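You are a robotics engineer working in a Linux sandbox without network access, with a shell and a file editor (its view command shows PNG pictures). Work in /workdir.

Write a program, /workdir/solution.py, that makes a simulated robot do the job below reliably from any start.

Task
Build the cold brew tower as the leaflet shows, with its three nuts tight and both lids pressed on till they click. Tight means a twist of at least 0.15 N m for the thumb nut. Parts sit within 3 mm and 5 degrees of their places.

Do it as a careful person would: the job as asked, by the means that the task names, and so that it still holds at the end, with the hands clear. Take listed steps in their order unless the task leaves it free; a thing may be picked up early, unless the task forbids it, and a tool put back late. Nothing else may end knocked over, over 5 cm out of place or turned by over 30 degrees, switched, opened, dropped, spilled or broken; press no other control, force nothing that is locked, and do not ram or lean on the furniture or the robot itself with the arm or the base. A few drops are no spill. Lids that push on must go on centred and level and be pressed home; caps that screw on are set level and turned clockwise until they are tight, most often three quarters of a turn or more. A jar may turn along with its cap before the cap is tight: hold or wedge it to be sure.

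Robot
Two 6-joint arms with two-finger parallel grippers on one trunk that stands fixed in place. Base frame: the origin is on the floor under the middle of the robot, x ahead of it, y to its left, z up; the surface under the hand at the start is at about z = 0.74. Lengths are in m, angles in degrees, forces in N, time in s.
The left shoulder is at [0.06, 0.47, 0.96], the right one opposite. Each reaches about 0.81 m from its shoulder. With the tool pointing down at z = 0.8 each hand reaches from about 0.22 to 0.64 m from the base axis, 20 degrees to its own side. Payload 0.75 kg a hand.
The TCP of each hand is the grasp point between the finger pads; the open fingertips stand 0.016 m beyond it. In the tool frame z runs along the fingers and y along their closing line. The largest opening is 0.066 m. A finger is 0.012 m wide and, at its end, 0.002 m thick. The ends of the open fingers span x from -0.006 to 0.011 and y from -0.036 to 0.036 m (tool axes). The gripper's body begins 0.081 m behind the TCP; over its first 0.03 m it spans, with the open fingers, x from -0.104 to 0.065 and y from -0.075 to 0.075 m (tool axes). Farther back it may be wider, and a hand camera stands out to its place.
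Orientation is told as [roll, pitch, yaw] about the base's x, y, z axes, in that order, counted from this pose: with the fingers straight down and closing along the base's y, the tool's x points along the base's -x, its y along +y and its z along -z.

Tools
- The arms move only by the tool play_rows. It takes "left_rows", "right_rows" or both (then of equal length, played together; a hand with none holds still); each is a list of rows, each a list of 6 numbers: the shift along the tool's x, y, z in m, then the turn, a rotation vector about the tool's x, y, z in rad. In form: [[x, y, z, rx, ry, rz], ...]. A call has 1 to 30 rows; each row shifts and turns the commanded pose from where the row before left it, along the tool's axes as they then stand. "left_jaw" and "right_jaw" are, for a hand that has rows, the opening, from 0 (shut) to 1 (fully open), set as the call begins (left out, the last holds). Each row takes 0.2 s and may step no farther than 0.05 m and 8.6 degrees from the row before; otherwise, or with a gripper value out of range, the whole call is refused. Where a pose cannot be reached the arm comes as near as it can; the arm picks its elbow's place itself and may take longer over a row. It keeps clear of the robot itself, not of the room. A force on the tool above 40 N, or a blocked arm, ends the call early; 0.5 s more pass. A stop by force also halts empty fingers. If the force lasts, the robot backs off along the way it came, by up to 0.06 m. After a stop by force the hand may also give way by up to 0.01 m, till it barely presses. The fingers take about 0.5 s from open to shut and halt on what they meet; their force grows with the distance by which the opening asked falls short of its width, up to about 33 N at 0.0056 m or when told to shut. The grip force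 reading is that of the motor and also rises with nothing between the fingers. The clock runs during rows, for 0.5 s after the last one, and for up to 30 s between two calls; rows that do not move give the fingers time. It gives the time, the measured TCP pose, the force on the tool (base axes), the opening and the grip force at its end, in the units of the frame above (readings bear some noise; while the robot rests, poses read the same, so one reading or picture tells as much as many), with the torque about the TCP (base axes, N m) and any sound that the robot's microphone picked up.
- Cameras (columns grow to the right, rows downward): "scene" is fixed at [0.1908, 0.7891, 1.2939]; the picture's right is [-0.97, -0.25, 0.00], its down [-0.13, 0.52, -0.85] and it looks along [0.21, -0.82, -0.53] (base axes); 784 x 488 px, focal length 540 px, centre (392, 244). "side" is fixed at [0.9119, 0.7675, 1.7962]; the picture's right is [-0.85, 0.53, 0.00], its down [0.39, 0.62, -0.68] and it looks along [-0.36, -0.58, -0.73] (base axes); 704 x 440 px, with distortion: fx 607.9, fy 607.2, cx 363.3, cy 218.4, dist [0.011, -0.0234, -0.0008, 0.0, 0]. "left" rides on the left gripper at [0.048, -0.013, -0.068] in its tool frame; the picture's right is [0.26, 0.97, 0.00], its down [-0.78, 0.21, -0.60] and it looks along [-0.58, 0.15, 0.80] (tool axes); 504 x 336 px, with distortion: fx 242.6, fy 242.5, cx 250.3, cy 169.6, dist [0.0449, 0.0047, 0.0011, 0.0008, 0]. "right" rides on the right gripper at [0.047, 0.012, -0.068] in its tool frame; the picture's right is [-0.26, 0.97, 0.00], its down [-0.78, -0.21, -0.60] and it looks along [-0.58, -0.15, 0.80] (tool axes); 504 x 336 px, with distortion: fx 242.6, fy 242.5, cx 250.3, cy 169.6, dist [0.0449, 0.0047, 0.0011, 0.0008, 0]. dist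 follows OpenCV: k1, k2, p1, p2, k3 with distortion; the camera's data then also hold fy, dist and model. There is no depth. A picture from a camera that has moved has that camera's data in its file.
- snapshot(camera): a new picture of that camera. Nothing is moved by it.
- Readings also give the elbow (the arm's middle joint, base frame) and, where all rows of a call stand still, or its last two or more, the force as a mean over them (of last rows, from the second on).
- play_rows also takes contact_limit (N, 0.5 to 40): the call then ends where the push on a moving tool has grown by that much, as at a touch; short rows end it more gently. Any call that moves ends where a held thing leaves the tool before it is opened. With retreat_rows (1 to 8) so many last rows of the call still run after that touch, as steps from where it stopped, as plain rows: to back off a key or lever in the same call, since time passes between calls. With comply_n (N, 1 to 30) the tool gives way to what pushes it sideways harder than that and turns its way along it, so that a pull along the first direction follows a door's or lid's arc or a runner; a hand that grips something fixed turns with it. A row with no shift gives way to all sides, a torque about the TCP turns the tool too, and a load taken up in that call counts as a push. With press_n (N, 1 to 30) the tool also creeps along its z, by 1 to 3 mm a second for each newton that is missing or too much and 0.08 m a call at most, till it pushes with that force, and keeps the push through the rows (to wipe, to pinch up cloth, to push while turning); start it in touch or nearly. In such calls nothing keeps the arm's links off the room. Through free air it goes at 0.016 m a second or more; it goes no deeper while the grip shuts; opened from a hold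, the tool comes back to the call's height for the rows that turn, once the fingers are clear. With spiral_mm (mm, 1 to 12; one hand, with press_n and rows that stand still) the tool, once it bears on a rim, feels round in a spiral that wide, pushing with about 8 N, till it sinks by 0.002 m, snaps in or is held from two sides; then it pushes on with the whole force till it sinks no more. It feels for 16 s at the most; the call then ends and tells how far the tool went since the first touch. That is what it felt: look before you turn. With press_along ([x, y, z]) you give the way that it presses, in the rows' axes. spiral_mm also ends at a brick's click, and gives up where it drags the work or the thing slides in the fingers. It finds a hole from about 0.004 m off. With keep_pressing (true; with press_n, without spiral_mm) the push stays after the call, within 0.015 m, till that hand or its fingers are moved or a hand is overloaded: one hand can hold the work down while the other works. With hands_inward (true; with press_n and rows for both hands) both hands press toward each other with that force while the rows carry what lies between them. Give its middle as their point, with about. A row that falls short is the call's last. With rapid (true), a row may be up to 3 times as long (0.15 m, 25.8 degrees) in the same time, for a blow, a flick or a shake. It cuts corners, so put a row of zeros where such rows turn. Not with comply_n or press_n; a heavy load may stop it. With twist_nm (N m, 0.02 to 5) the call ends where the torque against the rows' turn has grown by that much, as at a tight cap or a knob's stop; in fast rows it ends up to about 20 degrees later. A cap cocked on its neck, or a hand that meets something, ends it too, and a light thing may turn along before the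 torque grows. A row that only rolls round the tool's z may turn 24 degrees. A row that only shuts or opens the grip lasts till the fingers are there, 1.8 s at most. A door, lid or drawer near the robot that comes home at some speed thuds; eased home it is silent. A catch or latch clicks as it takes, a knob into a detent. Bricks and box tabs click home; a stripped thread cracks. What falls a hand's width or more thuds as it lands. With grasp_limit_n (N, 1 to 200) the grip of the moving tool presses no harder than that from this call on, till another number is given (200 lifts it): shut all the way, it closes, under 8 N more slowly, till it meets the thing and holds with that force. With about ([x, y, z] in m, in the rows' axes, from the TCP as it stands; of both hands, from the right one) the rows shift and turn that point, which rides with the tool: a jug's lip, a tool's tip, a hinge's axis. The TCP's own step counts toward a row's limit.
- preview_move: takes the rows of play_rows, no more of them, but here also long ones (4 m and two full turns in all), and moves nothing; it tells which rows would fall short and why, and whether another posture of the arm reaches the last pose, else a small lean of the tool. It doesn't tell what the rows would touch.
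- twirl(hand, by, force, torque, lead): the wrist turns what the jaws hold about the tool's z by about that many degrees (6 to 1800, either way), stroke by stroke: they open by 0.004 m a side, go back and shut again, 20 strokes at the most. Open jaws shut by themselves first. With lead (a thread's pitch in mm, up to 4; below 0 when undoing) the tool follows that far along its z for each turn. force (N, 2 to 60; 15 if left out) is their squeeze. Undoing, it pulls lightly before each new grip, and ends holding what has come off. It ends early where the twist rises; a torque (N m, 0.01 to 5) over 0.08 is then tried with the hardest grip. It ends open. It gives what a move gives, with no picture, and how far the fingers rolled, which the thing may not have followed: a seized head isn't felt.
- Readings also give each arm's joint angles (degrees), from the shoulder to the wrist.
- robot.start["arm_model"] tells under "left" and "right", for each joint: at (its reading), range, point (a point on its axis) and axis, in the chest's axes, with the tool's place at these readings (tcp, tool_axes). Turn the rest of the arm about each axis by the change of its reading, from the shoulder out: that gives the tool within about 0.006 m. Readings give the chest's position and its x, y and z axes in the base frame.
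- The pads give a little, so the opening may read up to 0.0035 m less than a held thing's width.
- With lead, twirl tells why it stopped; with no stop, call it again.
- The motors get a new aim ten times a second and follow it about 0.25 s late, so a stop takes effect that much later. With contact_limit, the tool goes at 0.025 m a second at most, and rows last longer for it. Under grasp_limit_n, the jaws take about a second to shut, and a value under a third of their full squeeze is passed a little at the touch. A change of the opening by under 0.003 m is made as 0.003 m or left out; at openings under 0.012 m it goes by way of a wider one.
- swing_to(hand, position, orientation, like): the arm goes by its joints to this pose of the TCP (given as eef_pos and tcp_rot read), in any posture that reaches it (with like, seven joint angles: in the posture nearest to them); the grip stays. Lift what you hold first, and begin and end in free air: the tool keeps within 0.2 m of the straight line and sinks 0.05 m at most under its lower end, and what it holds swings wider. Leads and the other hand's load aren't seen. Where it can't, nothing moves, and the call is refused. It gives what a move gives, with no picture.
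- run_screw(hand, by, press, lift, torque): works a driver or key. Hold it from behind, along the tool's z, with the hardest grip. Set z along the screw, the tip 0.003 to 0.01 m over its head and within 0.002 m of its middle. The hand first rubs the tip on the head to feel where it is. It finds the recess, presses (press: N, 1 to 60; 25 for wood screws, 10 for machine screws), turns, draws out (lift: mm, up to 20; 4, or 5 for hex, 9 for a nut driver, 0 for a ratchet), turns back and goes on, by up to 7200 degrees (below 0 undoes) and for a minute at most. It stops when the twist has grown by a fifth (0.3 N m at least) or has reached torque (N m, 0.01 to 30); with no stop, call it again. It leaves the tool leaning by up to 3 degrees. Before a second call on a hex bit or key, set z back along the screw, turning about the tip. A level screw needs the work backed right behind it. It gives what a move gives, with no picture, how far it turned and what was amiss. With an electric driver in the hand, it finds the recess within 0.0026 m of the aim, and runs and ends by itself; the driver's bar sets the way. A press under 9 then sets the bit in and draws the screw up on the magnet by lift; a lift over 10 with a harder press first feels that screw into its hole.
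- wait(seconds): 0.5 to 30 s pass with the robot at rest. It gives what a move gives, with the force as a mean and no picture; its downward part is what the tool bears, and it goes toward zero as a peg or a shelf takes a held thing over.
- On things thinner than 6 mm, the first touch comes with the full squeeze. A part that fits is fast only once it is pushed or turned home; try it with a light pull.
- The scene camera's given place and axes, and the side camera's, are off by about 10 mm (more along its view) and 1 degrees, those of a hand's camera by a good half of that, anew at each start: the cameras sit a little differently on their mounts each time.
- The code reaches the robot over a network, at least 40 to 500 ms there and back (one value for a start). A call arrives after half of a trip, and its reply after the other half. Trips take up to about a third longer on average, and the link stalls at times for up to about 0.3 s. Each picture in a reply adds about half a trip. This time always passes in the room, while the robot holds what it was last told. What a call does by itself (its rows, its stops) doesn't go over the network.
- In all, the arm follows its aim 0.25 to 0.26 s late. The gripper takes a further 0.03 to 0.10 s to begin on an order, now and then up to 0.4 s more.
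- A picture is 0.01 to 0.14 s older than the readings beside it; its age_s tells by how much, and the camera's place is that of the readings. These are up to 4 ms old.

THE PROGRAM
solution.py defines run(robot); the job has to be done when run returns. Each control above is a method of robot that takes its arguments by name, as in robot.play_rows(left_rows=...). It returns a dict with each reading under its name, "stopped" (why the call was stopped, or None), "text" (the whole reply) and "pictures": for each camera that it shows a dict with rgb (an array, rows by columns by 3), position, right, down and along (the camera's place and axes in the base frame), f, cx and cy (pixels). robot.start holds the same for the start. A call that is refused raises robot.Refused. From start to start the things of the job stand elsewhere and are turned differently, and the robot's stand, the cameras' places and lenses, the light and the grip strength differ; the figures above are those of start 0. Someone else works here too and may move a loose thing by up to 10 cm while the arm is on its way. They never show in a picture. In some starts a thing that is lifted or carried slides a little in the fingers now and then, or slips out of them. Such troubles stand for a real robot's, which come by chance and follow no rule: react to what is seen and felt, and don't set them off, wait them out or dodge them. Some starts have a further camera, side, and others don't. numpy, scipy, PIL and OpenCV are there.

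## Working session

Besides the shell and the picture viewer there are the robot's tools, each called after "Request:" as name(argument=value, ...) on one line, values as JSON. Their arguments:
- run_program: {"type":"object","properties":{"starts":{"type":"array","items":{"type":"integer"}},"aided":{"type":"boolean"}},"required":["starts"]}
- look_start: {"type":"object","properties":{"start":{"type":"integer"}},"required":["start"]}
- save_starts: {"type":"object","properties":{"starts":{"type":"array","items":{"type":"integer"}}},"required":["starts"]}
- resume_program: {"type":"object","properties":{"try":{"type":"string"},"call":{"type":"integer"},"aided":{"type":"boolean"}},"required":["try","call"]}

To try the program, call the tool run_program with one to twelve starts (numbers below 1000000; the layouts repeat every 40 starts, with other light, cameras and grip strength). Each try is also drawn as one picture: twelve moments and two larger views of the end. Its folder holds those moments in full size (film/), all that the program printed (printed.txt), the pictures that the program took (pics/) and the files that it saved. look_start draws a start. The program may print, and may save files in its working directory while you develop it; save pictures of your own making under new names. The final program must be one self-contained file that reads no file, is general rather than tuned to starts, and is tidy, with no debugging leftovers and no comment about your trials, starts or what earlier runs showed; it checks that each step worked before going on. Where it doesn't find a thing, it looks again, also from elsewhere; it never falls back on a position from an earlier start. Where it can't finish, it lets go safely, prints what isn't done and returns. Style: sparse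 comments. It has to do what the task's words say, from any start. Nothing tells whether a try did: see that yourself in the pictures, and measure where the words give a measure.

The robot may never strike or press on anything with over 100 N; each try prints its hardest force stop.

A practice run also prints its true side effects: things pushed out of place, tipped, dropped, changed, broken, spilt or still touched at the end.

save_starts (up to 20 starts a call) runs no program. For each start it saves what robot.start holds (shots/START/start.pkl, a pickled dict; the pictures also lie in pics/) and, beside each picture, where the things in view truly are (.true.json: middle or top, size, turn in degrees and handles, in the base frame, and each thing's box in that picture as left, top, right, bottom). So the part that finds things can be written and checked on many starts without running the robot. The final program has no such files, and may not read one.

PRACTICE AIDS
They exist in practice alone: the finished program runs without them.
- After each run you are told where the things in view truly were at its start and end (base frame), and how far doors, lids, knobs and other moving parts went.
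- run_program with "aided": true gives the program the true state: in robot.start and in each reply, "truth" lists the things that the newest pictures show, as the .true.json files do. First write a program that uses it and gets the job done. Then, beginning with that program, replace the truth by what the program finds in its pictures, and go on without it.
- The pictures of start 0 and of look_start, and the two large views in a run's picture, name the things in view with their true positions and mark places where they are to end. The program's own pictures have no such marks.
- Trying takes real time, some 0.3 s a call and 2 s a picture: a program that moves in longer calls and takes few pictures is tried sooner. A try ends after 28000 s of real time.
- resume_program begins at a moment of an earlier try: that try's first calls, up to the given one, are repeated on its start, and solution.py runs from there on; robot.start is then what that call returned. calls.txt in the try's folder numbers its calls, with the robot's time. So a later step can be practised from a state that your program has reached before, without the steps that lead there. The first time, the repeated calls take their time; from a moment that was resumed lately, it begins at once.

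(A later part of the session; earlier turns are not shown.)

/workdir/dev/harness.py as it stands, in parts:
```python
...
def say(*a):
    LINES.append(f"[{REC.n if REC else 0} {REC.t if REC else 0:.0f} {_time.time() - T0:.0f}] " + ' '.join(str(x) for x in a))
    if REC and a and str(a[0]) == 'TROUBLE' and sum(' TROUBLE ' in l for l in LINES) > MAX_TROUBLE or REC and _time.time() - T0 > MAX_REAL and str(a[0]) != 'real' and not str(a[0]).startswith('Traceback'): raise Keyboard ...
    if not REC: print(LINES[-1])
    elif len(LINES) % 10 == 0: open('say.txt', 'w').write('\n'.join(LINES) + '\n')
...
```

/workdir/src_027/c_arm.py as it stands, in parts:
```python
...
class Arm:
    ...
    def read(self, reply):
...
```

Request:
run_program(starts=[63,64,65,66,67,68,69,70,71,72,73,74], aided=true)

```text
start 63: the program ran to its end; ended at 2990 s after 1547 calls; force stops 1, the hardest at 40 N; side effects: none; picture: runs/027_start63/film.png
truly, at the start (base frame, m): tower base middle [0.42, -0.015, 0.858], turned 83.0 degrees; bamboo sleeve middle [0.57, 0.436, 0.792], turned 89.0 degrees; bamboo sleeve middle [0.569, 0.386, 0.792], turned 89.0 degrees; bamboo sleeve middle [0.569, 0.336, 0.792], turned 89.0 degrees; bamboo sleeve middle [0.568, 0.286, 0.792], turned 89.0 degrees; bamboo sleeve middle [0.568, 0.236, 0.792], turned 89.0 degrees; bamboo sleeve middle [0.567, 0.186, 0.792], turned 89.0 degrees; round shelf middle [0.362, 0.392, 0.759], turned -91.0 degrees; round shelf middle [0.361, 0.234, 0.759], turned -91.0 degrees; cork coaster middle [0.279, -0.226, 0.751], turned -28.0 degrees; coffee beaker middle [0.566, -0.192, 0.775], turned -120.0 degrees; narrow brew cup middle [0.641, -0.346, 0.772], turned 89.0 degrees; filter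 disc middle [0.443, -0.308, 0.776], turned -44.0 degrees; wide water tank middle [0.506, -0.409, 0.781], turned 147.0 degrees; drip needle middle [0.431, -0.424, 0.789], turned 90.0 degrees; thumb nut middle [0.489, 0.392, 0.754], turned 89.0 degrees
truly, at the end (base frame, m): tower base middle [0.332, -0.02, 0.858], turned 35.0 degrees; bamboo sleeve middle [0.31, -0.07, 0.91], turned 139.0 degrees; bamboo sleeve middle [0.301, 0.026, 0.91], turned 21.0 degrees; bamboo sleeve middle [0.387, -0.014, 0.91], turned -46.0 degrees; bamboo sleeve middle [0.31, -0.069, 0.807], turned 10.0 degrees; bamboo sleeve middle [0.301, 0.025, 0.807], turned 55.0 degrees; bamboo sleeve middle [0.387, -0.014, 0.807], turned -73.0 degrees; round shelf middle [0.332, -0.019, 0.962], turned 156.0 degrees; round shelf middle [0.332, -0.019, 0.859], turned 155.0 degrees; cork coaster middle [0.334, -0.019, 0.762], turned -58.0 degrees; coffee beaker middle [0.336, -0.019, 0.795], turned -80.0 degrees; narrow brew cup middle [0.333, -0.018, 0.875], turned -163.0 degrees; filter disc middle [0.333, -0.019, 0.897], turned 129.0 degrees; wide water tank middle [0.332, -0.02, 0.986], turned -149.0 degrees; drip needle middle [0.332, -0.021, 1.0], turned 118.0 degrees; thumb nut middle [0.309, -0.069, 0.981], turned 120.0 degrees
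The tower is built.
[1547 2990 3801] real 3801 cpu 391

start 64: the program ran to its end; ended at 2665 s after 1401 calls; force stops 0; side effects: none; picture: runs/027_start64/film.png
truly, at the start (base frame, m): tower base middle [0.483, 0.032, 0.858], turned 179.0 degrees; bamboo sleeve middle [0.554, 0.473, 0.792], turned 91.0 degrees; bamboo sleeve middle [0.555, 0.423, 0.792], turned 91.0 degrees; bamboo sleeve middle [0.556, 0.373, 0.792], turned 91.0 degrees; bamboo sleeve middle [0.557, 0.323, 0.792], turned 91.0 degrees; bamboo sleeve middle [0.557, 0.273, 0.792], turned 91.0 degrees; bamboo sleeve middle [0.558, 0.223, 0.792], turned 91.0 degrees; round shelf middle [0.348, 0.424, 0.759], turned -89.0 degrees; round shelf middle [0.35, 0.266, 0.759], turned -89.0 degrees; cork coaster middle [0.33, -0.165, 0.751], turned 90.0 degrees; coffee beaker middle [0.511, -0.164, 0.775], turned -127.0 degrees; narrow brew cup middle [0.659, -0.264, 0.772], turned 37.0 degrees; filter disc middle [0.502, -0.462, 0.771], turned -87.0 degrees; wide water tank middle [0.504, -0.284, 0.781], turned 179.0 degrees; drip needle middle [0.45, -0.364, 0.789], turned 90.0 degrees; thumb nut middle [0.475, 0.427, 0.754], turned 91.0 degrees
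truly, at the end (base frame, m): tower base middle [0.339, -0.016, 0.858], turned 158.0 degrees; bamboo sleeve middle [0.318, -0.067, 0.91], turned -91.0 degrees; bamboo sleeve middle [0.305, 0.028, 0.91], turned -70.0 degrees; bamboo sleeve middle [0.393, -0.008, 0.91], turned -71.0 degrees; bamboo sleeve middle [0.318, -0.066, 0.807], turned -9.0 degrees; bamboo sleeve middle [0.306, 0.028, 0.807], turned -118.0 degrees; bamboo sleeve middle [0.394, -0.009, 0.807], turned -65.0 degrees; round shelf middle [0.338, -0.016, 0.962], turned 157.0 degrees; round shelf middle [0.339, -0.016, 0.859], turned 157.0 degrees; cork coaster middle [0.339, -0.016, 0.762], turned 125.0 degrees; coffee beaker middle [0.34, -0.018, 0.795], turned -73.0 degrees; narrow brew cup middle [0.339, -0.016, 0.875], turned 44.0 degrees; filter disc middle [0.338, -0.016, 0.897], turned 111.0 degrees; wide water tank middle [0.337, -0.016, 0.986], turned 1.0 degrees; drip needle middle [0.338, -0.015, 1.0], turned -24.0 degrees; thumb nut middle [0.318, -0.067, 0.981], turned -147.0 degrees
The tower is built.
[1401 2665 3482] real 3482 cpu 331

start 65: the program ran to its end; ended at 3642 s after 1878 calls; force stops 0; side effects: tower nut is still touched; picture: runs/027_start65/film.png
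truly, at the start (base frame, m): tower base middle [0.512, 0.028, 0.858], turned 58.0 degrees; bamboo sleeve middle [0.615, 0.45, 0.792], turned 90.0 degrees; bamboo sleeve middle [0.615, 0.4, 0.792], turned 90.0 degrees; bamboo sleeve middle [0.615, 0.35, 0.792], turned 90.0 degrees; bamboo sleeve middle [0.615, 0.3, 0.792], turned 90.0 degrees; bamboo sleeve middle [0.615, 0.25, 0.792], turned 90.0 degrees; bamboo sleeve middle [0.615, 0.2, 0.792], turned 90.0 degrees; round shelf middle [0.408, 0.404, 0.759], turned -90.0 degrees; round shelf middle [0.408, 0.246, 0.759], turned -90.0 degrees; cork coaster middle [0.367, -0.185, 0.751], turned -112.0 degrees; coffee beaker middle [0.62, -0.209, 0.775], turned 164.0 degrees; narrow brew cup middle [0.647, -0.318, 0.777], turned 69.0 degrees; filter disc middle [0.568, -0.384, 0.776], turned 51.0 degrees; wide water tank middle [0.506, -0.304, 0.781], turned 28.0 degrees; drip needle middle [0.498, -0.41, 0.789], turned 88.0 degrees; thumb nut middle [0.535, 0.405, 0.754], turned 90.0 degrees
truly, at the end (base frame, m): tower base middle [0.333, -0.023, 0.858], turned 22.0 degrees; bamboo sleeve middle [0.299, -0.066, 0.91], turned 149.0 degrees; bamboo sleeve middle [0.313, 0.028, 0.911], turned 24.0 degrees; bamboo sleeve middle [0.388, -0.031, 0.91], turned 24.0 degrees; bamboo sleeve middle [0.299, -0.066, 0.807], turned 2.0 degrees; bamboo sleeve middle [0.313, 0.028, 0.807], turned -51.0 degrees; bamboo sleeve middle [0.387, -0.031, 0.807], turned -64.0 degrees; round shelf middle [0.334, -0.023, 0.962], turned -98.0 degrees; round shelf middle [0.333, -0.024, 0.859], turned 142.0 degrees; cork coaster middle [0.333, -0.022, 0.762], turned -155.0 degrees; coffee beaker middle [0.334, -0.021, 0.795], turned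 -28.0 degrees; narrow brew cup middle [0.333, -0.025, 0.875], turned -142.0 degrees; filter disc middle [0.332, -0.025, 0.897], turned 86.0 degrees; wide water tank middle [0.506, -0.304, 0.781], turned 28.0 degrees; drip needle middle [0.498, -0.41, 0.789], turned 88.0 degrees; thumb nut middle [0.299, -0.067, 0.981], turned 168.0 degrees
se KeyboardInterrupt('dev cap')
                                                                                                                                                                                                              ^^^^^^^^^^^^^^^^^^^^^^^^^^^^^^^^^^
KeyboardInterrupt: dev cap

[1878 3642 4204] real 4204 cpu 342

start 66: the program ran to its end; ended at 2150 s after 1075 calls; force stops 0; side effects: none; picture: runs/027_start66/film.png
truly, at the start (base frame, m): tower base middle [0.475, -0.117, 0.858], turned 27.0 degrees; bamboo sleeve middle [0.597, 0.314, 0.792], turned 93.0 degrees; bamboo sleeve middle [0.6, 0.264, 0.792], turned 93.0 degrees; bamboo sleeve middle [0.602, 0.214, 0.792], turned 93.0 degrees; bamboo sleeve middle [0.604, 0.164, 0.792], turned 93.0 degrees; bamboo sleeve middle [0.607, 0.115, 0.792], turned 93.0 degrees; bamboo sleeve middle [0.609, 0.065, 0.792], turned 93.0 degrees; round shelf middle [0.393, 0.259, 0.759], turned -87.0 degrees; round shelf middle [0.4, 0.101, 0.759], turned -87.0 degrees; cork coaster middle [0.41, -0.315, 0.751], turned 19.0 degrees; coffee beaker middle [0.592, -0.321, 0.775], turned 88.0 degrees; narrow brew cup middle [0.729, -0.469, 0.772], turned 52.0 degrees; filter disc middle [0.498, -0.398, 0.776], turned -82.0 degrees; wide water tank middle [0.528, -0.598, 0.776], turned -35.0 degrees; drip needle middle [0.487, -0.517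, 0.789], turned 88.0 degrees; thumb nut middle [0.52, 0.266, 0.754], turned 93.0 degrees
truly, at the end (base frame, m): tower base middle [0.363, -0.074, 0.858], turned 30.0 degrees; bamboo sleeve middle [0.597, 0.314, 0.792], turned 93.0 degrees; bamboo sleeve middle [0.6, 0.264, 0.792], turned 93.0 degrees; bamboo sleeve middle [0.602, 0.214, 0.792], turned 93.0 degrees; bamboo sleeve middle [0.336, -0.122, 0.807], turned 52.0 degrees; bamboo sleeve middle [0.335, -0.028, 0.807], turned -5.0 degrees; bamboo sleeve middle [0.418, -0.074, 0.807], turned -15.0 degrees; round shelf middle [0.393, 0.259, 0.759], turned -87.0 degrees; round shelf middle [0.348, 0.052, 0.761], turned -90.0 degrees; cork coaster middle [0.364, -0.075, 0.762], turned -104.0 degrees; coffee beaker middle [0.365, -0.075, 0.795], turned 178.0 degrees; narrow brew cup middle [0.729, -0.469, 0.772], turned 52.0 degrees; filter disc middle [0.498, -0.398, 0.776], turned -82.0 degrees; wide water tank middle [0.528, -0.598, 0.776], turned -35.0 degrees; drip needle middle [0.487, -0.517, 0.789], turned 88.0 degrees; thumb nut middle [0.52, 0.266, 0.754], turned 93.0 degrees
se KeyboardInterrupt('dev cap')
                                                                                                                                                                                                              ^^^^^^^^^^^^^^^^^^^^^^^^^^^^^^^^^^
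KeyboardInterrupt: dev cap

[1075 2149 2176] real 2176 cpu 272

start 67: the program ran to its end; ended at 3237 s after 1715 calls; force stops 0; side effects: tower tank lid is still touched; picture: runs/027_start67/film.png
truly, at the start (base frame, m): tower base middle [0.435, -0.016, 0.858], turned 52.0 degrees; bamboo sleeve middle [0.543, 0.414, 0.792], turned 93.0 degrees; bamboo sleeve middle [0.546, 0.364, 0.792], turned 93.0 degrees; bamboo sleeve middle [0.549, 0.314, 0.792], turned 93.0 degrees; bamboo sleeve middle [0.552, 0.264, 0.792], turned 93.0 degrees; bamboo sleeve middle [0.555, 0.215, 0.792], turned 93.0 degrees; bamboo sleeve middle [0.558, 0.165, 0.792], turned 93.0 degrees; round shelf middle [0.339, 0.356, 0.759], turned -87.0 degrees; round shelf middle [0.348, 0.198, 0.759], turned -87.0 degrees; cork coaster middle [0.331, -0.223, 0.751], turned 90.0 degrees; coffee beaker middle [0.674, -0.338, 0.77], turned -112.0 degrees; narrow brew cup middle [0.577, -0.269, 0.777], turned -134.0 degrees; filter disc middle [0.414, -0.257, 0.776], turned -175.0 degrees; wide water tank middle [0.479, -0.508, 0.776], turned 163.0 degrees; drip needle middle [0.451, -0.422, 0.789], turned 90.0 degrees; thumb nut middle [0.465, 0.364, 0.754], turned 93.0 degrees
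truly, at the end (base frame, m): tower base middle [0.332, -0.02, 0.858], turned 33.0 degrees; bamboo sleeve middle [0.307, -0.068, 0.91], turned 152.0 degrees; bamboo sleeve middle [0.303, 0.027, 0.91], turned 11.0 degrees; bamboo sleeve middle [0.387, -0.016, 0.91], turned 0.0 degrees; bamboo sleeve middle [0.307, -0.068, 0.807], turned 8.0 degrees; bamboo sleeve middle [0.303, 0.027, 0.807], turned -99.0 degrees; bamboo sleeve middle [0.387, -0.016, 0.807], turned -48.0 degrees; round shelf middle [0.333, -0.019, 0.962], turned 33.0 degrees; round shelf middle [0.332, -0.019, 0.859], turned -87.0 degrees; cork coaster middle [0.333, -0.019, 0.762], turned 77.0 degrees; coffee beaker middle [0.335, -0.019, 0.795], turned -10.0 degrees; narrow brew cup middle [0.331, -0.02, 0.875], turned -102.0 degrees; filter disc middle [0.33, -0.021, 0.897], turned -9.0 degrees; wide water tank middle [0.333, -0.019, 0.986], turned 92.0 degrees; drip needle middle [0.451, -0.422, 0.789], turned 90.0 degrees; thumb nut middle [0.307, -0.068, 0.981], turned 127.0 degrees
solution.py:1788: RuntimeWarning: invalid value encountered in arccos
  say('plan', name, arm.hand, round(mark, 2), grip and (round(grip.aside, 4), round(np.degrees(np.arccos(-way.tool[2, 2]))), np.degrees(way.path[-1]).round()))  #D
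se KeyboardInterrupt('dev cap')
                                                                                                                                                                                                              ^^^^^^^^^^^^^^^^^^^^^^^^^^^^^^^^^^
KeyboardInterrupt: dev cap

[1715 3237 4200] real 4200 cpu 397

start 68: the program ran to its end; ended at 2883 s after 1421 calls; force stops 0; side effects: none; picture: runs/027_start68/film.png
truly, at the start (base frame, m): tower base middle [0.466, -0.062, 0.858], turned -156.0 degrees; bamboo sleeve middle [0.557, 0.378, 0.792], turned 88.0 degrees; bamboo sleeve middle [0.555, 0.328, 0.792], turned 88.0 degrees; bamboo sleeve middle [0.554, 0.278, 0.792], turned 88.0 degrees; bamboo sleeve middle [0.553, 0.228, 0.792], turned 88.0 degrees; bamboo sleeve middle [0.551, 0.178, 0.792], turned 88.0 degrees; bamboo sleeve middle [0.55, 0.128, 0.792], turned 88.0 degrees; round shelf middle [0.348, 0.337, 0.759], turned -92.0 degrees; round shelf middle [0.344, 0.179, 0.759], turned -92.0 degrees; cork coaster middle [0.322, -0.282, 0.751], turned 90.0 degrees; coffee beaker middle [0.529, -0.272, 0.775], turned 27.0 degrees; narrow brew cup middle [0.511, -0.36, 0.777], turned 24.0 degrees; filter disc middle [0.396, -0.273, 0.776], turned 159.0 degrees; wide water tank middle [0.409, -0.369, 0.781], turned -141.0 degrees; drip needle middle [0.441, -0.481, 0.789], turned 90.0 degrees; thumb nut middle [0.475, 0.335, 0.754], turned 88.0 degrees
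truly, at the end (base frame, m): tower base middle [0.336, -0.025, 0.858], turned 150.0 degrees; bamboo sleeve middle [0.308, -0.072, 0.91], turned 147.0 degrees; bamboo sleeve middle [0.308, 0.023, 0.91], turned -59.0 degrees; bamboo sleeve middle [0.39, -0.024, 0.91], turned -49.0 degrees; bamboo sleeve middle [0.308, -0.072, 0.807], turned 13.0 degrees; bamboo sleeve middle [0.308, 0.023, 0.807], turned 10.0 degrees; bamboo sleeve middle [0.391, -0.025, 0.807], turned -56.0 degrees; round shelf middle [0.335, -0.025, 0.962], turned 30.0 degrees; round shelf middle [0.335, -0.024, 0.859], turned -90.0 degrees; cork coaster middle [0.336, -0.024, 0.762], turned -74.0 degrees; coffee beaker middle [0.337, -0.022, 0.795], turned 143.0 degrees; narrow brew cup middle [0.334, -0.025, 0.875], turned -15.0 degrees; filter disc middle [0.335, -0.024, 0.897], turned -45.0 degrees; wide water tank middle [0.336, -0.024, 0.986], turned 34.0 degrees; drip needle middle [0.337, -0.024, 1.0], turned 17.0 degrees; thumb nut middle [0.308, -0.072, 0.981], turned 123.0 degrees
solution.py:1788: RuntimeWarning: invalid value encountered in arccos
  say('plan', name, arm.hand, round(mark, 2), grip and (round(grip.aside, 4), round(np.degrees(np.arccos(-way.tool[2, 2]))), np.degrees(way.path[-1]).round()))  #D
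The tower is built.
[1421 2882 3760] real 3760 cpu 355

start 69: the program ran to its end; ended at 3289 s after 1601 calls; force stops 0; side effects: none; picture: runs/027_start69/film.png
truly, at the start (base frame, m): tower base middle [0.492, 0.008, 0.858], turned -80.0 degrees; bamboo sleeve middle [0.544, 0.415, 0.792], turned 93.0 degrees; bamboo sleeve middle [0.546, 0.365, 0.792], turned 93.0 degrees; bamboo sleeve middle [0.549, 0.315, 0.792], turned 93.0 degrees; bamboo sleeve middle [0.551, 0.265, 0.792], turned 93.0 degrees; bamboo sleeve middle [0.553, 0.215, 0.792], turned 93.0 degrees; bamboo sleeve middle [0.556, 0.165, 0.792], turned 93.0 degrees; round shelf middle [0.339, 0.359, 0.759], turned -87.0 degrees; round shelf middle [0.347, 0.201, 0.759], turned -87.0 degrees; cork coaster middle [0.292, -0.205, 0.751], turned 115.0 degrees; coffee beaker middle [0.666, -0.322, 0.77], turned -19.0 degrees; narrow brew cup middle [0.579, -0.219, 0.777], turned 97.0 degrees; filter disc middle [0.399, -0.462, 0.776], turned -11.0 degrees; wide water tank middle [0.453, -0.22, 0.781], turned -103.0 degrees; drip needle middle [0.447, -0.425, 0.789], turned 92.0 degrees; thumb nut middle [0.466, 0.366, 0.754], turned 93.0 degrees
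truly, at the end (base frame, m): tower base middle [0.341, -0.027, 0.858], turned -90.0 degrees; bamboo sleeve middle [0.313, -0.075, 0.91], turned 167.0 degrees; bamboo sleeve middle [0.313, 0.02, 0.91], turned -84.0 degrees; bamboo sleeve middle [0.396, -0.027, 0.91], turned -89.0 degrees; bamboo sleeve middle [0.313, -0.075, 0.807], turned 1.0 degrees; bamboo sleeve middle [0.314, 0.02, 0.807], turned -88.0 degrees; bamboo sleeve middle [0.396, -0.027, 0.807], turned -49.0 degrees; round shelf middle [0.341, -0.028, 0.962], turned 30.0 degrees; round shelf middle [0.341, -0.028, 0.859], turned -90.0 degrees; cork coaster middle [0.341, -0.028, 0.762], turned 62.0 degrees; coffee beaker middle [0.34, -0.028, 0.795], turned 41.0 degrees; narrow brew cup middle [0.341, -0.029, 0.875], turned 79.0 degrees; filter disc middle [0.342, -0.029, 0.897], turned -65.0 degrees; wide water tank middle [0.34, -0.028, 0.986], turned -73.0 degrees; drip needle middle [0.447, -0.425, 0.789], turned 92.0 degrees; thumb nut middle [0.313, -0.075, 0.981], turned 120.0 degrees
se KeyboardInterrupt('dev cap')
                                                                                                                                                                                                              ^^^^^^^^^^^^^^^^^^^^^^^^^^^^^^^^^^
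KeyboardInterrupt: dev cap

[1601 3288 4206] real 4206 cpu 375

start 70: the program ran to its end; ended at 3410 s after 1784 calls; force stops 0; side effects: tower shelf is still touched; picture: runs/027_start70/film.png
truly, at the start (base frame, m): tower base middle [0.479, -0.015, 0.858], turned 48.0 degrees; bamboo sleeve middle [0.615, 0.4, 0.792], turned 90.0 degrees; bamboo sleeve middle [0.615, 0.35, 0.792], turned 90.0 degrees; bamboo sleeve middle [0.615, 0.3, 0.792], turned 90.0 degrees; bamboo sleeve middle [0.615, 0.25, 0.792], turned 90.0 degrees; bamboo sleeve middle [0.615, 0.2, 0.792], turned 90.0 degrees; bamboo sleeve middle [0.615, 0.15, 0.792], turned 90.0 degrees; round shelf middle [0.408, 0.354, 0.759], turned -90.0 degrees; round shelf middle [0.408, 0.196, 0.759], turned -90.0 degrees; cork coaster middle [0.408, -0.206, 0.751], turned 44.0 degrees; coffee beaker middle [0.564, -0.206, 0.775], turned -101.0 degrees; narrow brew cup middle [0.726, -0.256, 0.772], turned -91.0 degrees; filter disc middle [0.449, -0.299, 0.776], turned 49.0 degrees; wide water tank middle [0.578, -0.455, 0.781], turned 179.0 degrees; drip needle middle [0.492, -0.422, 0.789], turned 88.0 degrees; thumb nut middle [0.535, 0.355, 0.754], turned 90.0 degrees
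truly, at the end (base frame, m): tower base middle [0.378, -0.022, 0.858], turned 17.0 degrees; bamboo sleeve middle [0.615, 0.399, 0.792], turned 90.0 degrees; bamboo sleeve middle [0.615, 0.349, 0.792], turned 90.0 degrees; bamboo sleeve middle [0.615, 0.299, 0.792], turned 90.0 degrees; bamboo sleeve middle [0.34, -0.062, 0.807], turned 0.0 degrees; bamboo sleeve middle [0.362, 0.03, 0.807], turned -69.0 degrees; bamboo sleeve middle [0.432, -0.034, 0.807], turned -41.0 degrees; round shelf middle [0.408, 0.353, 0.759], turned -90.0 degrees; round shelf middle [0.379, -0.023, 0.989], turned 136.0 degrees; cork coaster middle [0.379, -0.022, 0.762], turned -107.0 degrees; coffee beaker middle [0.379, -0.023, 0.795], turned -55.0 degrees; narrow brew cup middle [0.726, -0.256, 0.772], turned -91.0 degrees; filter disc middle [0.449, -0.299, 0.776], turned 49.0 degrees; wide water tank middle [0.578, -0.455, 0.781], turned 179.0 degrees; drip needle middle [0.492, -0.422, 0.789], turned 88.0 degrees; thumb nut middle [0.535, 0.354, 0.754], turned 90.0 degrees
se KeyboardInterrupt('dev cap')
                                                                                                                                                                                                              ^^^^^^^^^^^^^^^^^^^^^^^^^^^^^^^^^^
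KeyboardInterrupt: dev cap

[1784 3410 3921] real 3921 cpu 340

start 71: the program ran to its end; ended at 3005 s after 1432 calls; force stops 0; side effects: none; picture: runs/027_start71/film.png
truly, at the start (base frame, m): tower base middle [0.443, 0.031, 0.858], turned 58.0 degrees; bamboo sleeve middle [0.551, 0.462, 0.792], turned 92.0 degrees; bamboo sleeve middle [0.552, 0.412, 0.792], turned 92.0 degrees; bamboo sleeve middle [0.553, 0.362, 0.792], turned 92.0 degrees; bamboo sleeve middle [0.555, 0.312, 0.792], turned 92.0 degrees; bamboo sleeve middle [0.556, 0.262, 0.792], turned 92.0 degrees; bamboo sleeve middle [0.558, 0.212, 0.792], turned 92.0 degrees; round shelf middle [0.345, 0.41, 0.759], turned -88.0 degrees; round shelf middle [0.349, 0.252, 0.759], turned -88.0 degrees; cork coaster middle [0.3, -0.152, 0.751], turned -51.0 degrees; coffee beaker middle [0.683, -0.306, 0.77], turned -124.0 degrees; narrow brew cup middle [0.677, -0.228, 0.772], turned -94.0 degrees; filter disc middle [0.472, -0.279, 0.776], turned -1.0 degrees; wide water tank middle [0.486, -0.177, 0.781], turned -80.0 degrees; drip needle middle [0.45, -0.363, 0.789], turned 90.0 degrees; thumb nut middle [0.472, 0.415, 0.754], turned 92.0 degrees
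truly, at the end (base frame, m): tower base middle [0.338, -0.018, 0.858], turned 31.0 degrees; bamboo sleeve middle [0.311, -0.066, 0.91], turned -97.0 degrees; bamboo sleeve middle [0.31, 0.029, 0.91], turned -70.0 degrees; bamboo sleeve middle [0.392, -0.018, 0.91], turned -58.0 degrees; bamboo sleeve middle [0.311, -0.066, 0.807], turned -16.0 degrees; bamboo sleeve middle [0.31, 0.028, 0.807], turned 40.0 degrees; bamboo sleeve middle [0.393, -0.018, 0.807], turned -78.0 degrees; round shelf middle [0.338, -0.018, 0.962], turned 31.0 degrees; round shelf middle [0.338, -0.019, 0.859], turned 151.0 degrees; cork coaster middle [0.338, -0.018, 0.762], turned -83.0 degrees; coffee beaker middle [0.337, -0.019, 0.795], turned -91.0 degrees; narrow brew cup middle [0.338, -0.02, 0.875], turned -76.0 degrees; filter disc middle [0.338, -0.021, 0.897], turned 167.0 degrees; wide water tank middle [0.338, -0.019, 0.986], turned -54.0 degrees; drip needle middle [0.338, -0.019, 1.0], turned 129.0 degrees; thumb nut middle [0.311, -0.066, 0.981], turned 114.0 degrees
The tower is built.
[1432 3005 3922] real 3922 cpu 356

start 72: the program ran to its end; ended at 2836 s after 1458 calls; force stops 0; side effects: none; picture: runs/027_start72/film.png
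truly, at the start (base frame, m): tower base middle [0.514, -0.03, 0.858], turned 74.0 degrees; bamboo sleeve middle [0.544, 0.412, 0.792], turned 91.0 degrees; bamboo sleeve middle [0.545, 0.362, 0.792], turned 91.0 degrees; bamboo sleeve middle [0.546, 0.312, 0.792], turned 91.0 degrees; bamboo sleeve middle [0.546, 0.262, 0.792], turned 91.0 degrees; bamboo sleeve middle [0.547, 0.212, 0.792], turned 91.0 degrees; bamboo sleeve middle [0.548, 0.162, 0.792], turned 91.0 degrees; round shelf middle [0.338, 0.363, 0.759], turned -89.0 degrees; round shelf middle [0.34, 0.205, 0.759], turned -89.0 degrees; cork coaster middle [0.298, -0.227, 0.751], turned -146.0 degrees; coffee beaker middle [0.563, -0.243, 0.775], turned 178.0 degrees; narrow brew cup middle [0.58, -0.322, 0.777], turned 21.0 degrees; filter disc middle [0.506, -0.381, 0.776], turned -88.0 degrees; wide water tank middle [0.538, -0.515, 0.776], turned 26.0 degrees; drip needle middle [0.45, -0.413, 0.789], turned 90.0 degrees; thumb nut middle [0.465, 0.366, 0.754], turned 91.0 degrees
truly, at the end (base frame, m): tower base middle [0.336, -0.02, 0.858], turned 31.0 degrees; bamboo sleeve middle [0.308, -0.068, 0.91], turned 149.0 degrees; bamboo sleeve middle [0.308, 0.027, 0.91], turned -68.0 degrees; bamboo sleeve middle [0.391, -0.019, 0.911], turned -60.0 degrees; bamboo sleeve middle [0.308, -0.069, 0.807], turned -4.0 degrees; bamboo sleeve middle [0.308, 0.026, 0.807], turned -104.0 degrees; bamboo sleeve middle [0.391, -0.02, 0.807], turned -62.0 degrees; round shelf middle [0.335, -0.021, 0.962], turned 31.0 degrees; round shelf middle [0.336, -0.021, 0.859], turned -89.0 degrees; cork coaster middle [0.336, -0.02, 0.762], turned -162.0 degrees; coffee beaker middle [0.335, -0.02, 0.795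], turned -127.0 degrees; narrow brew cup middle [0.336, -0.023, 0.875], turned 99.0 degrees; filter disc middle [0.337, -0.023, 0.897], turned -172.0 degrees; wide water tank middle [0.335, -0.022, 0.986], turned 91.0 degrees; drip needle middle [0.334, -0.022, 1.0], turned -1.0 degrees; thumb nut middle [0.309, -0.068, 0.981], turned 118.0 degrees
The tower is built.
[1458 2836 3738] real 3738 cpu 340

start 73: the program ran to its end; ended at 2985 s after 1655 calls; force stops 0; side effects: none; picture: runs/027_start73/film.png
truly, at the start (base frame, m): tower base middle [0.512, -0.019, 0.858], turned -180.0 degrees; bamboo sleeve middle [0.545, 0.486, 0.792], turned 91.0 degrees; bamboo sleeve middle [0.546, 0.436, 0.792], turned 91.0 degrees; bamboo sleeve middle [0.547, 0.386, 0.792], turned 91.0 degrees; bamboo sleeve middle [0.548, 0.336, 0.792], turned 91.0 degrees; bamboo sleeve middle [0.55, 0.286, 0.792], turned 91.0 degrees; bamboo sleeve middle [0.551, 0.236, 0.792], turned 91.0 degrees; round shelf middle [0.339, 0.435, 0.759], turned -89.0 degrees; round shelf middle [0.343, 0.277, 0.759], turned -89.0 degrees; cork coaster middle [0.348, -0.196, 0.751], turned -44.0 degrees; coffee beaker middle [0.536, -0.184, 0.775], turned 88.0 degrees; narrow brew cup middle [0.645, -0.278, 0.772], turned -12.0 degrees; filter disc middle [0.445, -0.225, 0.776], turned -78.0 degrees; wide water tank middle [0.652, -0.395, 0.776], turned 54.0 degrees; drip needle middle [0.429, -0.38, 0.789], turned 88.0 degrees; thumb nut middle [0.466, 0.439, 0.754], turned 91.0 degrees
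truly, at the end (base frame, m): tower base middle [0.344, -0.027, 0.858], turned 154.0 degrees; bamboo sleeve middle [0.32, -0.076, 0.91], turned -94.0 degrees; bamboo sleeve middle [0.314, 0.019, 0.91], turned -20.0 degrees; bamboo sleeve middle [0.399, -0.024, 0.911], turned -11.0 degrees; bamboo sleeve middle [0.32, -0.077, 0.807], turned -13.0 degrees; bamboo sleeve middle [0.313, 0.018, 0.807], turned -123.0 degrees; bamboo sleeve middle [0.4, -0.023, 0.807], turned -77.0 degrees; round shelf middle [0.344, -0.027, 0.962], turned 34.0 degrees; round shelf middle [0.344, -0.027, 0.859], turned -86.0 degrees; cork coaster middle [0.344, -0.027, 0.762], turned -59.0 degrees; coffee beaker middle [0.343, -0.026, 0.795], turned 73.0 degrees; narrow brew cup middle [0.345, -0.028, 0.875], turned 39.0 degrees; filter disc middle [0.345, -0.028, 0.897], turned -175.0 degrees; wide water tank middle [0.345, -0.028, 0.986], turned 111.0 degrees; drip needle middle [0.344, -0.027, 1.0], turned 3.0 degrees; thumb nut middle [0.32, -0.077, 0.981], turned -124.0 degrees
The tower is built.
[1655 2986 4077] real 4077 cpu 376

start 74: the program ran to its end; ended at 2303 s after 1241 calls; force stops 0; side effects: none; picture: runs/027_start74/film.png
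truly, at the start (base frame, m): tower base middle [0.564, 0.033, 0.858], turned -7.0 degrees; bamboo sleeve middle [0.594, 0.47, 0.792], turned 93.0 degrees; bamboo sleeve middle [0.597, 0.421, 0.792], turned 93.0 degrees; bamboo sleeve middle [0.6, 0.371, 0.792], turned 93.0 degrees; bamboo sleeve middle [0.602, 0.321, 0.792], turned 93.0 degrees; bamboo sleeve middle [0.605, 0.271, 0.792], turned 93.0 degrees; bamboo sleeve middle [0.608, 0.221, 0.792], turned 93.0 degrees; round shelf middle [0.39, 0.413, 0.759], turned -87.0 degrees; round shelf middle [0.399, 0.255, 0.759], turned -87.0 degrees; cork coaster middle [0.382, -0.132, 0.751], turned -69.0 degrees; coffee beaker middle [0.602, -0.129, 0.775], turned 38.0 degrees; narrow brew cup middle [0.727, -0.203, 0.772], turned -79.0 degrees; filter disc middle [0.478, -0.462, 0.771], turned 48.0 degrees; wide water tank middle [0.46, -0.272, 0.781], turned -80.0 degrees; drip needle middle [0.488, -0.352, 0.789], turned 91.0 degrees; thumb nut middle [0.517, 0.421, 0.754], turned 93.0 degrees
truly, at the end (base frame, m): tower base middle [0.369, -0.001, 0.858], turned 23.0 degrees; bamboo sleeve middle [0.336, -0.045, 0.91], turned -33.0 degrees; bamboo sleeve middle [0.348, 0.05, 0.91], turned 15.0 degrees; bamboo sleeve middle [0.424, -0.007, 0.91], turned -51.0 degrees; bamboo sleeve middle [0.336, -0.045, 0.807], turned -9.0 degrees; bamboo sleeve middle [0.348, 0.05, 0.807], turned 58.0 degrees; bamboo sleeve middle [0.423, -0.007, 0.807], turned -58.0 degrees; round shelf middle [0.37, -0.001, 0.962], turned -97.0 degrees; round shelf middle [0.37, -0.001, 0.859], turned 143.0 degrees; cork coaster middle [0.37, -0.001, 0.762], turned -104.0 degrees; coffee beaker middle [0.372, -0.001, 0.795], turned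 74.0 degrees; narrow brew cup middle [0.371, -0.001, 0.875], turned -104.0 degrees; filter disc middle [0.372, -0.002, 0.897], turned -35.0 degrees; wide water tank middle [0.369, -0.002, 0.986], turned 76.0 degrees; drip needle middle [0.37, -0.001, 1.0], turned 63.0 degrees; thumb nut middle [0.336, -0.045, 0.981], turned 120.0 degrees
The tower is built.
[1241 2302 3063] real 3063 cpu 277
```

```bash
cd /workdir; for s in $(seq 63 74); do echo "== $s"; grep -a "TROUBLE\|DROPPED\|ODD\|relay\|REFUSED" runs/027_start$s/say.txt | sed -E 's/np.float64//g; s/array//g' | cut -c1-170 | grep -v "heard\|snap" | head -24; done
```

```text
== 63
[367 740 848] TROUBLE Trouble('no free way for the left arm')
[369 760 875] ODD play_rows {'stopped': 'stopped in row 17 (right hand): the force on the tool passed its limit at 40 N (the readings are from after the stop) (hand on th
[369 760 875] TROUBLE Halted('stopped in row 17 (right hand): the force on the tool passed its limit at 40 N (the readings are from after the stop) (hand on the other arm
[772 1555 1808] TROUBLE Trouble('no free way for the left arm')
== 64
== 65
[285 614 634] TROUBLE Trouble("the base doesn't go where it is wanted")
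[448 955 940] TROUBLE Trouble("the base doesn't go where it is wanted")
[1148 2255 2346] TROUBLE Awkward("the shelf doesn't go in")
    if REC and a and str(a[0]) == 'TROUBLE' and sum(' TROUBLE ' in l for l in LINES) > MAX_TROUBLE or REC and _time.time() - T0 > MAX_REAL and str(a[0]) != 'real' and not
== 66
[292 590 648] ODD play_rows {'stopped': 'stopped in row 4 (right hand): the arm was blocked; the commanded pose is now the measured one', 'the right wrist leant on someth
[292 590 648] TROUBLE Halted('stopped in row 4 (right hand): the arm was blocked; the commanded pose is now the measured one')
[555 1127 1265] ODD play_rows {'stopped': 'stopped in row 8 (left hand): the held thing left the tool; the commanded pose is now the measured one', 'stopped in row 8 (lef
[555 1127 1265] DROPPED shelf [ 330.38   55.35 1050.07] 0.0 stopped in row 8 (left hand): the held thing left the tool; the commanded pose is now the measured one
[555 1127 1265] TROUBLE Halted('the shelf has slipped from the fingers')
[631 1266 1393] TROUBLE Trouble('the shelf is nowhere to be seen')
[703 1404 1522] TROUBLE Trouble('the shelf is nowhere to be seen')
[775 1542 1656] TROUBLE Trouble('the shelf is nowhere to be seen')
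[850 1698 1794] TROUBLE Trouble('the shelf is nowhere to be seen')
[926 1858 1924] TROUBLE Trouble('the shelf is nowhere to be seen')
[1002 2008 2051] TROUBLE Trouble('the shelf is nowhere to be seen')
[1075 2149 2176] TROUBLE Trouble('the shelf is nowhere to be seen')
    say('TROUBLE', repr(error) if isinstance(error, Trouble) else _tb.format_exc())  #D
    if REC and a and str(a[0]) == 'TROUBLE' and sum(' TROUBLE ' in l for l in LINES) > MAX_TROUBLE or REC and _time.time() - T0 > MAX_REAL and str(a[0]) != 'real' and not
== 67
[271 598 657] TROUBLE Trouble("the beaker wasn't caught")
[339 725 768] TROUBLE Trouble("the beaker wasn't caught")
[475 996 1069] ODD play_rows {'the right wrist leant on something, up to 6 N': ''}
[476 998 1071] ODD wait {'the right wrist leant on something, up to 6 N': ''}
[478 1002 1080] ODD play_rows {'the right wrist leant on something, up to 7 N': ''}
[479 1003 1082] ODD swing_to {'the right wrist leant on something, up to 6 N': ''}
[480 1008 1089] ODD play_rows {'the right wrist leant on something, up to 6 N': ''}
[481 1010 1092] ODD play_rows {'the right wrist leant on something, up to 6 N': ''}
[484 1013 1099] ODD play_rows {'the right wrist leant on something, up to 5 N': ''}
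[1338 2459 2889] TROUBLE Trouble("the nut wasn't caught")
[1370 2525 2936] TROUBLE Trouble("the nut wasn't caught")
[1470 2735 3383] TROUBLE Traceback (most recent call last):
    if REC and a and str(a[0]) == 'TROUBLE' and sum(' TROUBLE ' in l for l in LINES) > MAX_TROUBLE or REC and _time.time() - T0 > MAX_REAL and str(a[0]) != 'real' and not
== 68
[876 1752 2066] ODD play_rows {'stopped': 'stopped in row 7 (left hand): the held thing left the tool; the commanded pose is now the measured one', 'stopped in row 7 (lef
[876 1752 2066] DROPPED shelf [341.99 340.41 816.27] 0.0 stopped in row 7 (left hand): the held thing left the tool; the commanded pose is now the measured one
[876 1752 2066] TROUBLE Halted('the shelf has slipped from the fingers')
[1030 2048 2564] TROUBLE Traceback (most recent call last):
[1047 2097 2600] TROUBLE Traceback (most recent call last):
[1065 2148 2642] TROUBLE Traceback (most recent call last):
[1262 2568 3262] TROUBLE Trouble("the pale lid wasn't caught")
== 69
[167 389 441] ODD play_rows {'the left wrist leant on something, up to 5 N': ''}
[175 398 451] ODD play_rows {'the left wrist leant on something, up to 4 N': ''}
[176 400 454] ODD play_rows {'the left wrist leant on something, up to 4 N': ''}
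    if REC and a and str(a[0]) == 'TROUBLE' and sum(' TROUBLE ' in l for l in LINES) > MAX_TROUBLE or REC and _time.time() - T0 > MAX_REAL and str(a[0]) != 'real' and not
== 70
[315 706 780] TROUBLE Awkward('no way to bring the brown lid in')
[816 1636 1868] TROUBLE Awkward('no way to bring the shelf in')
[1045 2004 2303] TROUBLE Awkward('no way to bring the shelf in')
[1122 2169 2488] TROUBLE Awkward('no way to bring the shelf in')
[1232 2403 2840] TROUBLE Trouble('the shelf sticks on its way down')
[1241 2430 2868] TROUBLE Awkward('no way to bring the shelf in')
[1277 2524 2947] TROUBLE Awkward('no way to bring the shelf in')
[1543 2991 3466] TROUBLE Awkward("the shelf doesn't go in")
[1784 3410 3921] TROUBLE Awkward("the shelf doesn't go in")
    say('TROUBLE', repr(error) if isinstance(error, Trouble) else _tb.format_exc())  #D
    if REC and a and str(a[0]) == 'TROUBLE' and sum(' TROUBLE ' in l for l in LINES) > MAX_TROUBLE or REC and _time.time() - T0 > MAX_REAL and str(a[0]) != 'real' and not
== 71
[284 633 681] TROUBLE Trouble('the brown lid has moved')
== 72
== 73
[583 1098 1364] TROUBLE Trouble('the shelf sticks on its way down')
[652 1230 1639] TROUBLE Trouble('the shelf sticks on its way down')
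[659 1251 1668] TROUBLE Awkward('no way to bring the shelf in')
[801 1460 1977] TROUBLE Trouble('the shelf sticks on its way down')
[808 1482 2006] TROUBLE Awkward('no way to bring the shelf in')
== 74
```

```bash
cd /workdir; cat > dev/tm.py <<'E'
import sys,re,glob
run=sys.argv[1]
for d in sorted(glob.glob(f'/workdir/runs/0{run}_start*'),key=lambda d:int(d.split('start')[-1])):
    L=open(d+'/say.txt').read().split('\n');t=[];pr=[];tr=[]
    for l in L:
        m=re.match(r'\[(\d+) (\d+) (\d+)\] (.*)',l)
        if not m: continue
        last=int(m[2])
        if m[4].startswith('====='): t.append(int(m[2]));pr.append(0);tr.append(0)
        if m[4].startswith('probed') and pr: pr[-1]+=1
        if m[4].startswith('TROUBLE') and tr: tr[-1]+=1
    t.append(last)
    print(d.split('start')[-1].rjust(3),str(t[0]).rjust(4),' '.join(f"{b-a:4d}/{p}{'!'*min(k,3)}".ljust(8) for a,b,p,k in zip(t,t[1:],pr,tr)))
E
echo "         coaster  beaker   blid     sl       sl       sl       shelf    cup      filter   sl       sl       sl       shelf    nut      nut      nut      tank     plid     needle"; python3 dev/tm.py 27
```

```text
         coaster  beaker   blid     sl       sl       sl       shelf    cup      filter   sl       sl       sl       shelf    nut      nut      nut      tank     plid     needle
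 63  157  212/0    250/1    421/2!!!  100/1    102/1    106/1    103/1    229/2!   104/1    110/1    112/1    107/1    175/5     98/1    148/1    142/1    102/1    114/1     98/1  
 64  166  238/0    109/1    174/1    137/2    108/1    113/1    158/5    108/1    114/1    107/1    106/1    110/1     94/1    135/2    224/4    124/1    104/1    119/1    117/1  
 65  239 1071/0!!  113/1    182/1    110/1    125/1    114/1    542/23!  137/1    114/1    102/1    110/1    111/1    154/3    199/3    129/1     90/1  
 66  160  234/0    103/1    277/1!   108/1    106/1     98/1   1063/0!!!
 67  353  211/0    323/1!!  176/1    102/1    109/1     95/1    314/15   101/1    186/3     94/1    108/1    138/2    111/2    299/2!!  178/1!   114/1     93/1    132/1  
 68  169  251/0    118/1    179/1    109/1    100/1    100/1     93/1    115/1    151/1    100/1    114/1    110/1    179/1!   144/2    292/1!!!   98/1    110/1    225/2!   125/1  
 69  249  252/0    153/1    248/1    243/7    429/10   132/2    120/2    120/1    130/1    161/2    121/1    164/3     98/1    104/1    200/2    137/1    129/1     98/1  
 70  240  215/0    130/1    366/2!   121/1    231/5    140/2   1967/56!!!
 71  245  223/0    133/1    333/2!   107/1    120/1    134/1    122/1    110/1    130/1    113/1    112/1    116/1    134/2    119/1    123/1    246/3    114/1    140/1    131/1  
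 72  166  233/0    183/2    196/1    169/2    111/1    119/1    124/1    113/1    125/1    137/2    108/1    166/3    158/4    112/1    122/1    144/1    113/1    122/1    115/1  
 73  152  217/0    111/1    148/1    110/1    117/1     98/1    660/7!!!  100/1    107/1    106/1     98/1    102/1    210/7    104/1    131/1    118/1     84/1    104/1    109/1  
 74  153  237/0    115/1    176/1     94/1    100/1    104/1    122/1     97/1    114/1     90/1    105/1     96/1     82/1     93/1    118/1    107/1     90/1     92/1    117/1  
```

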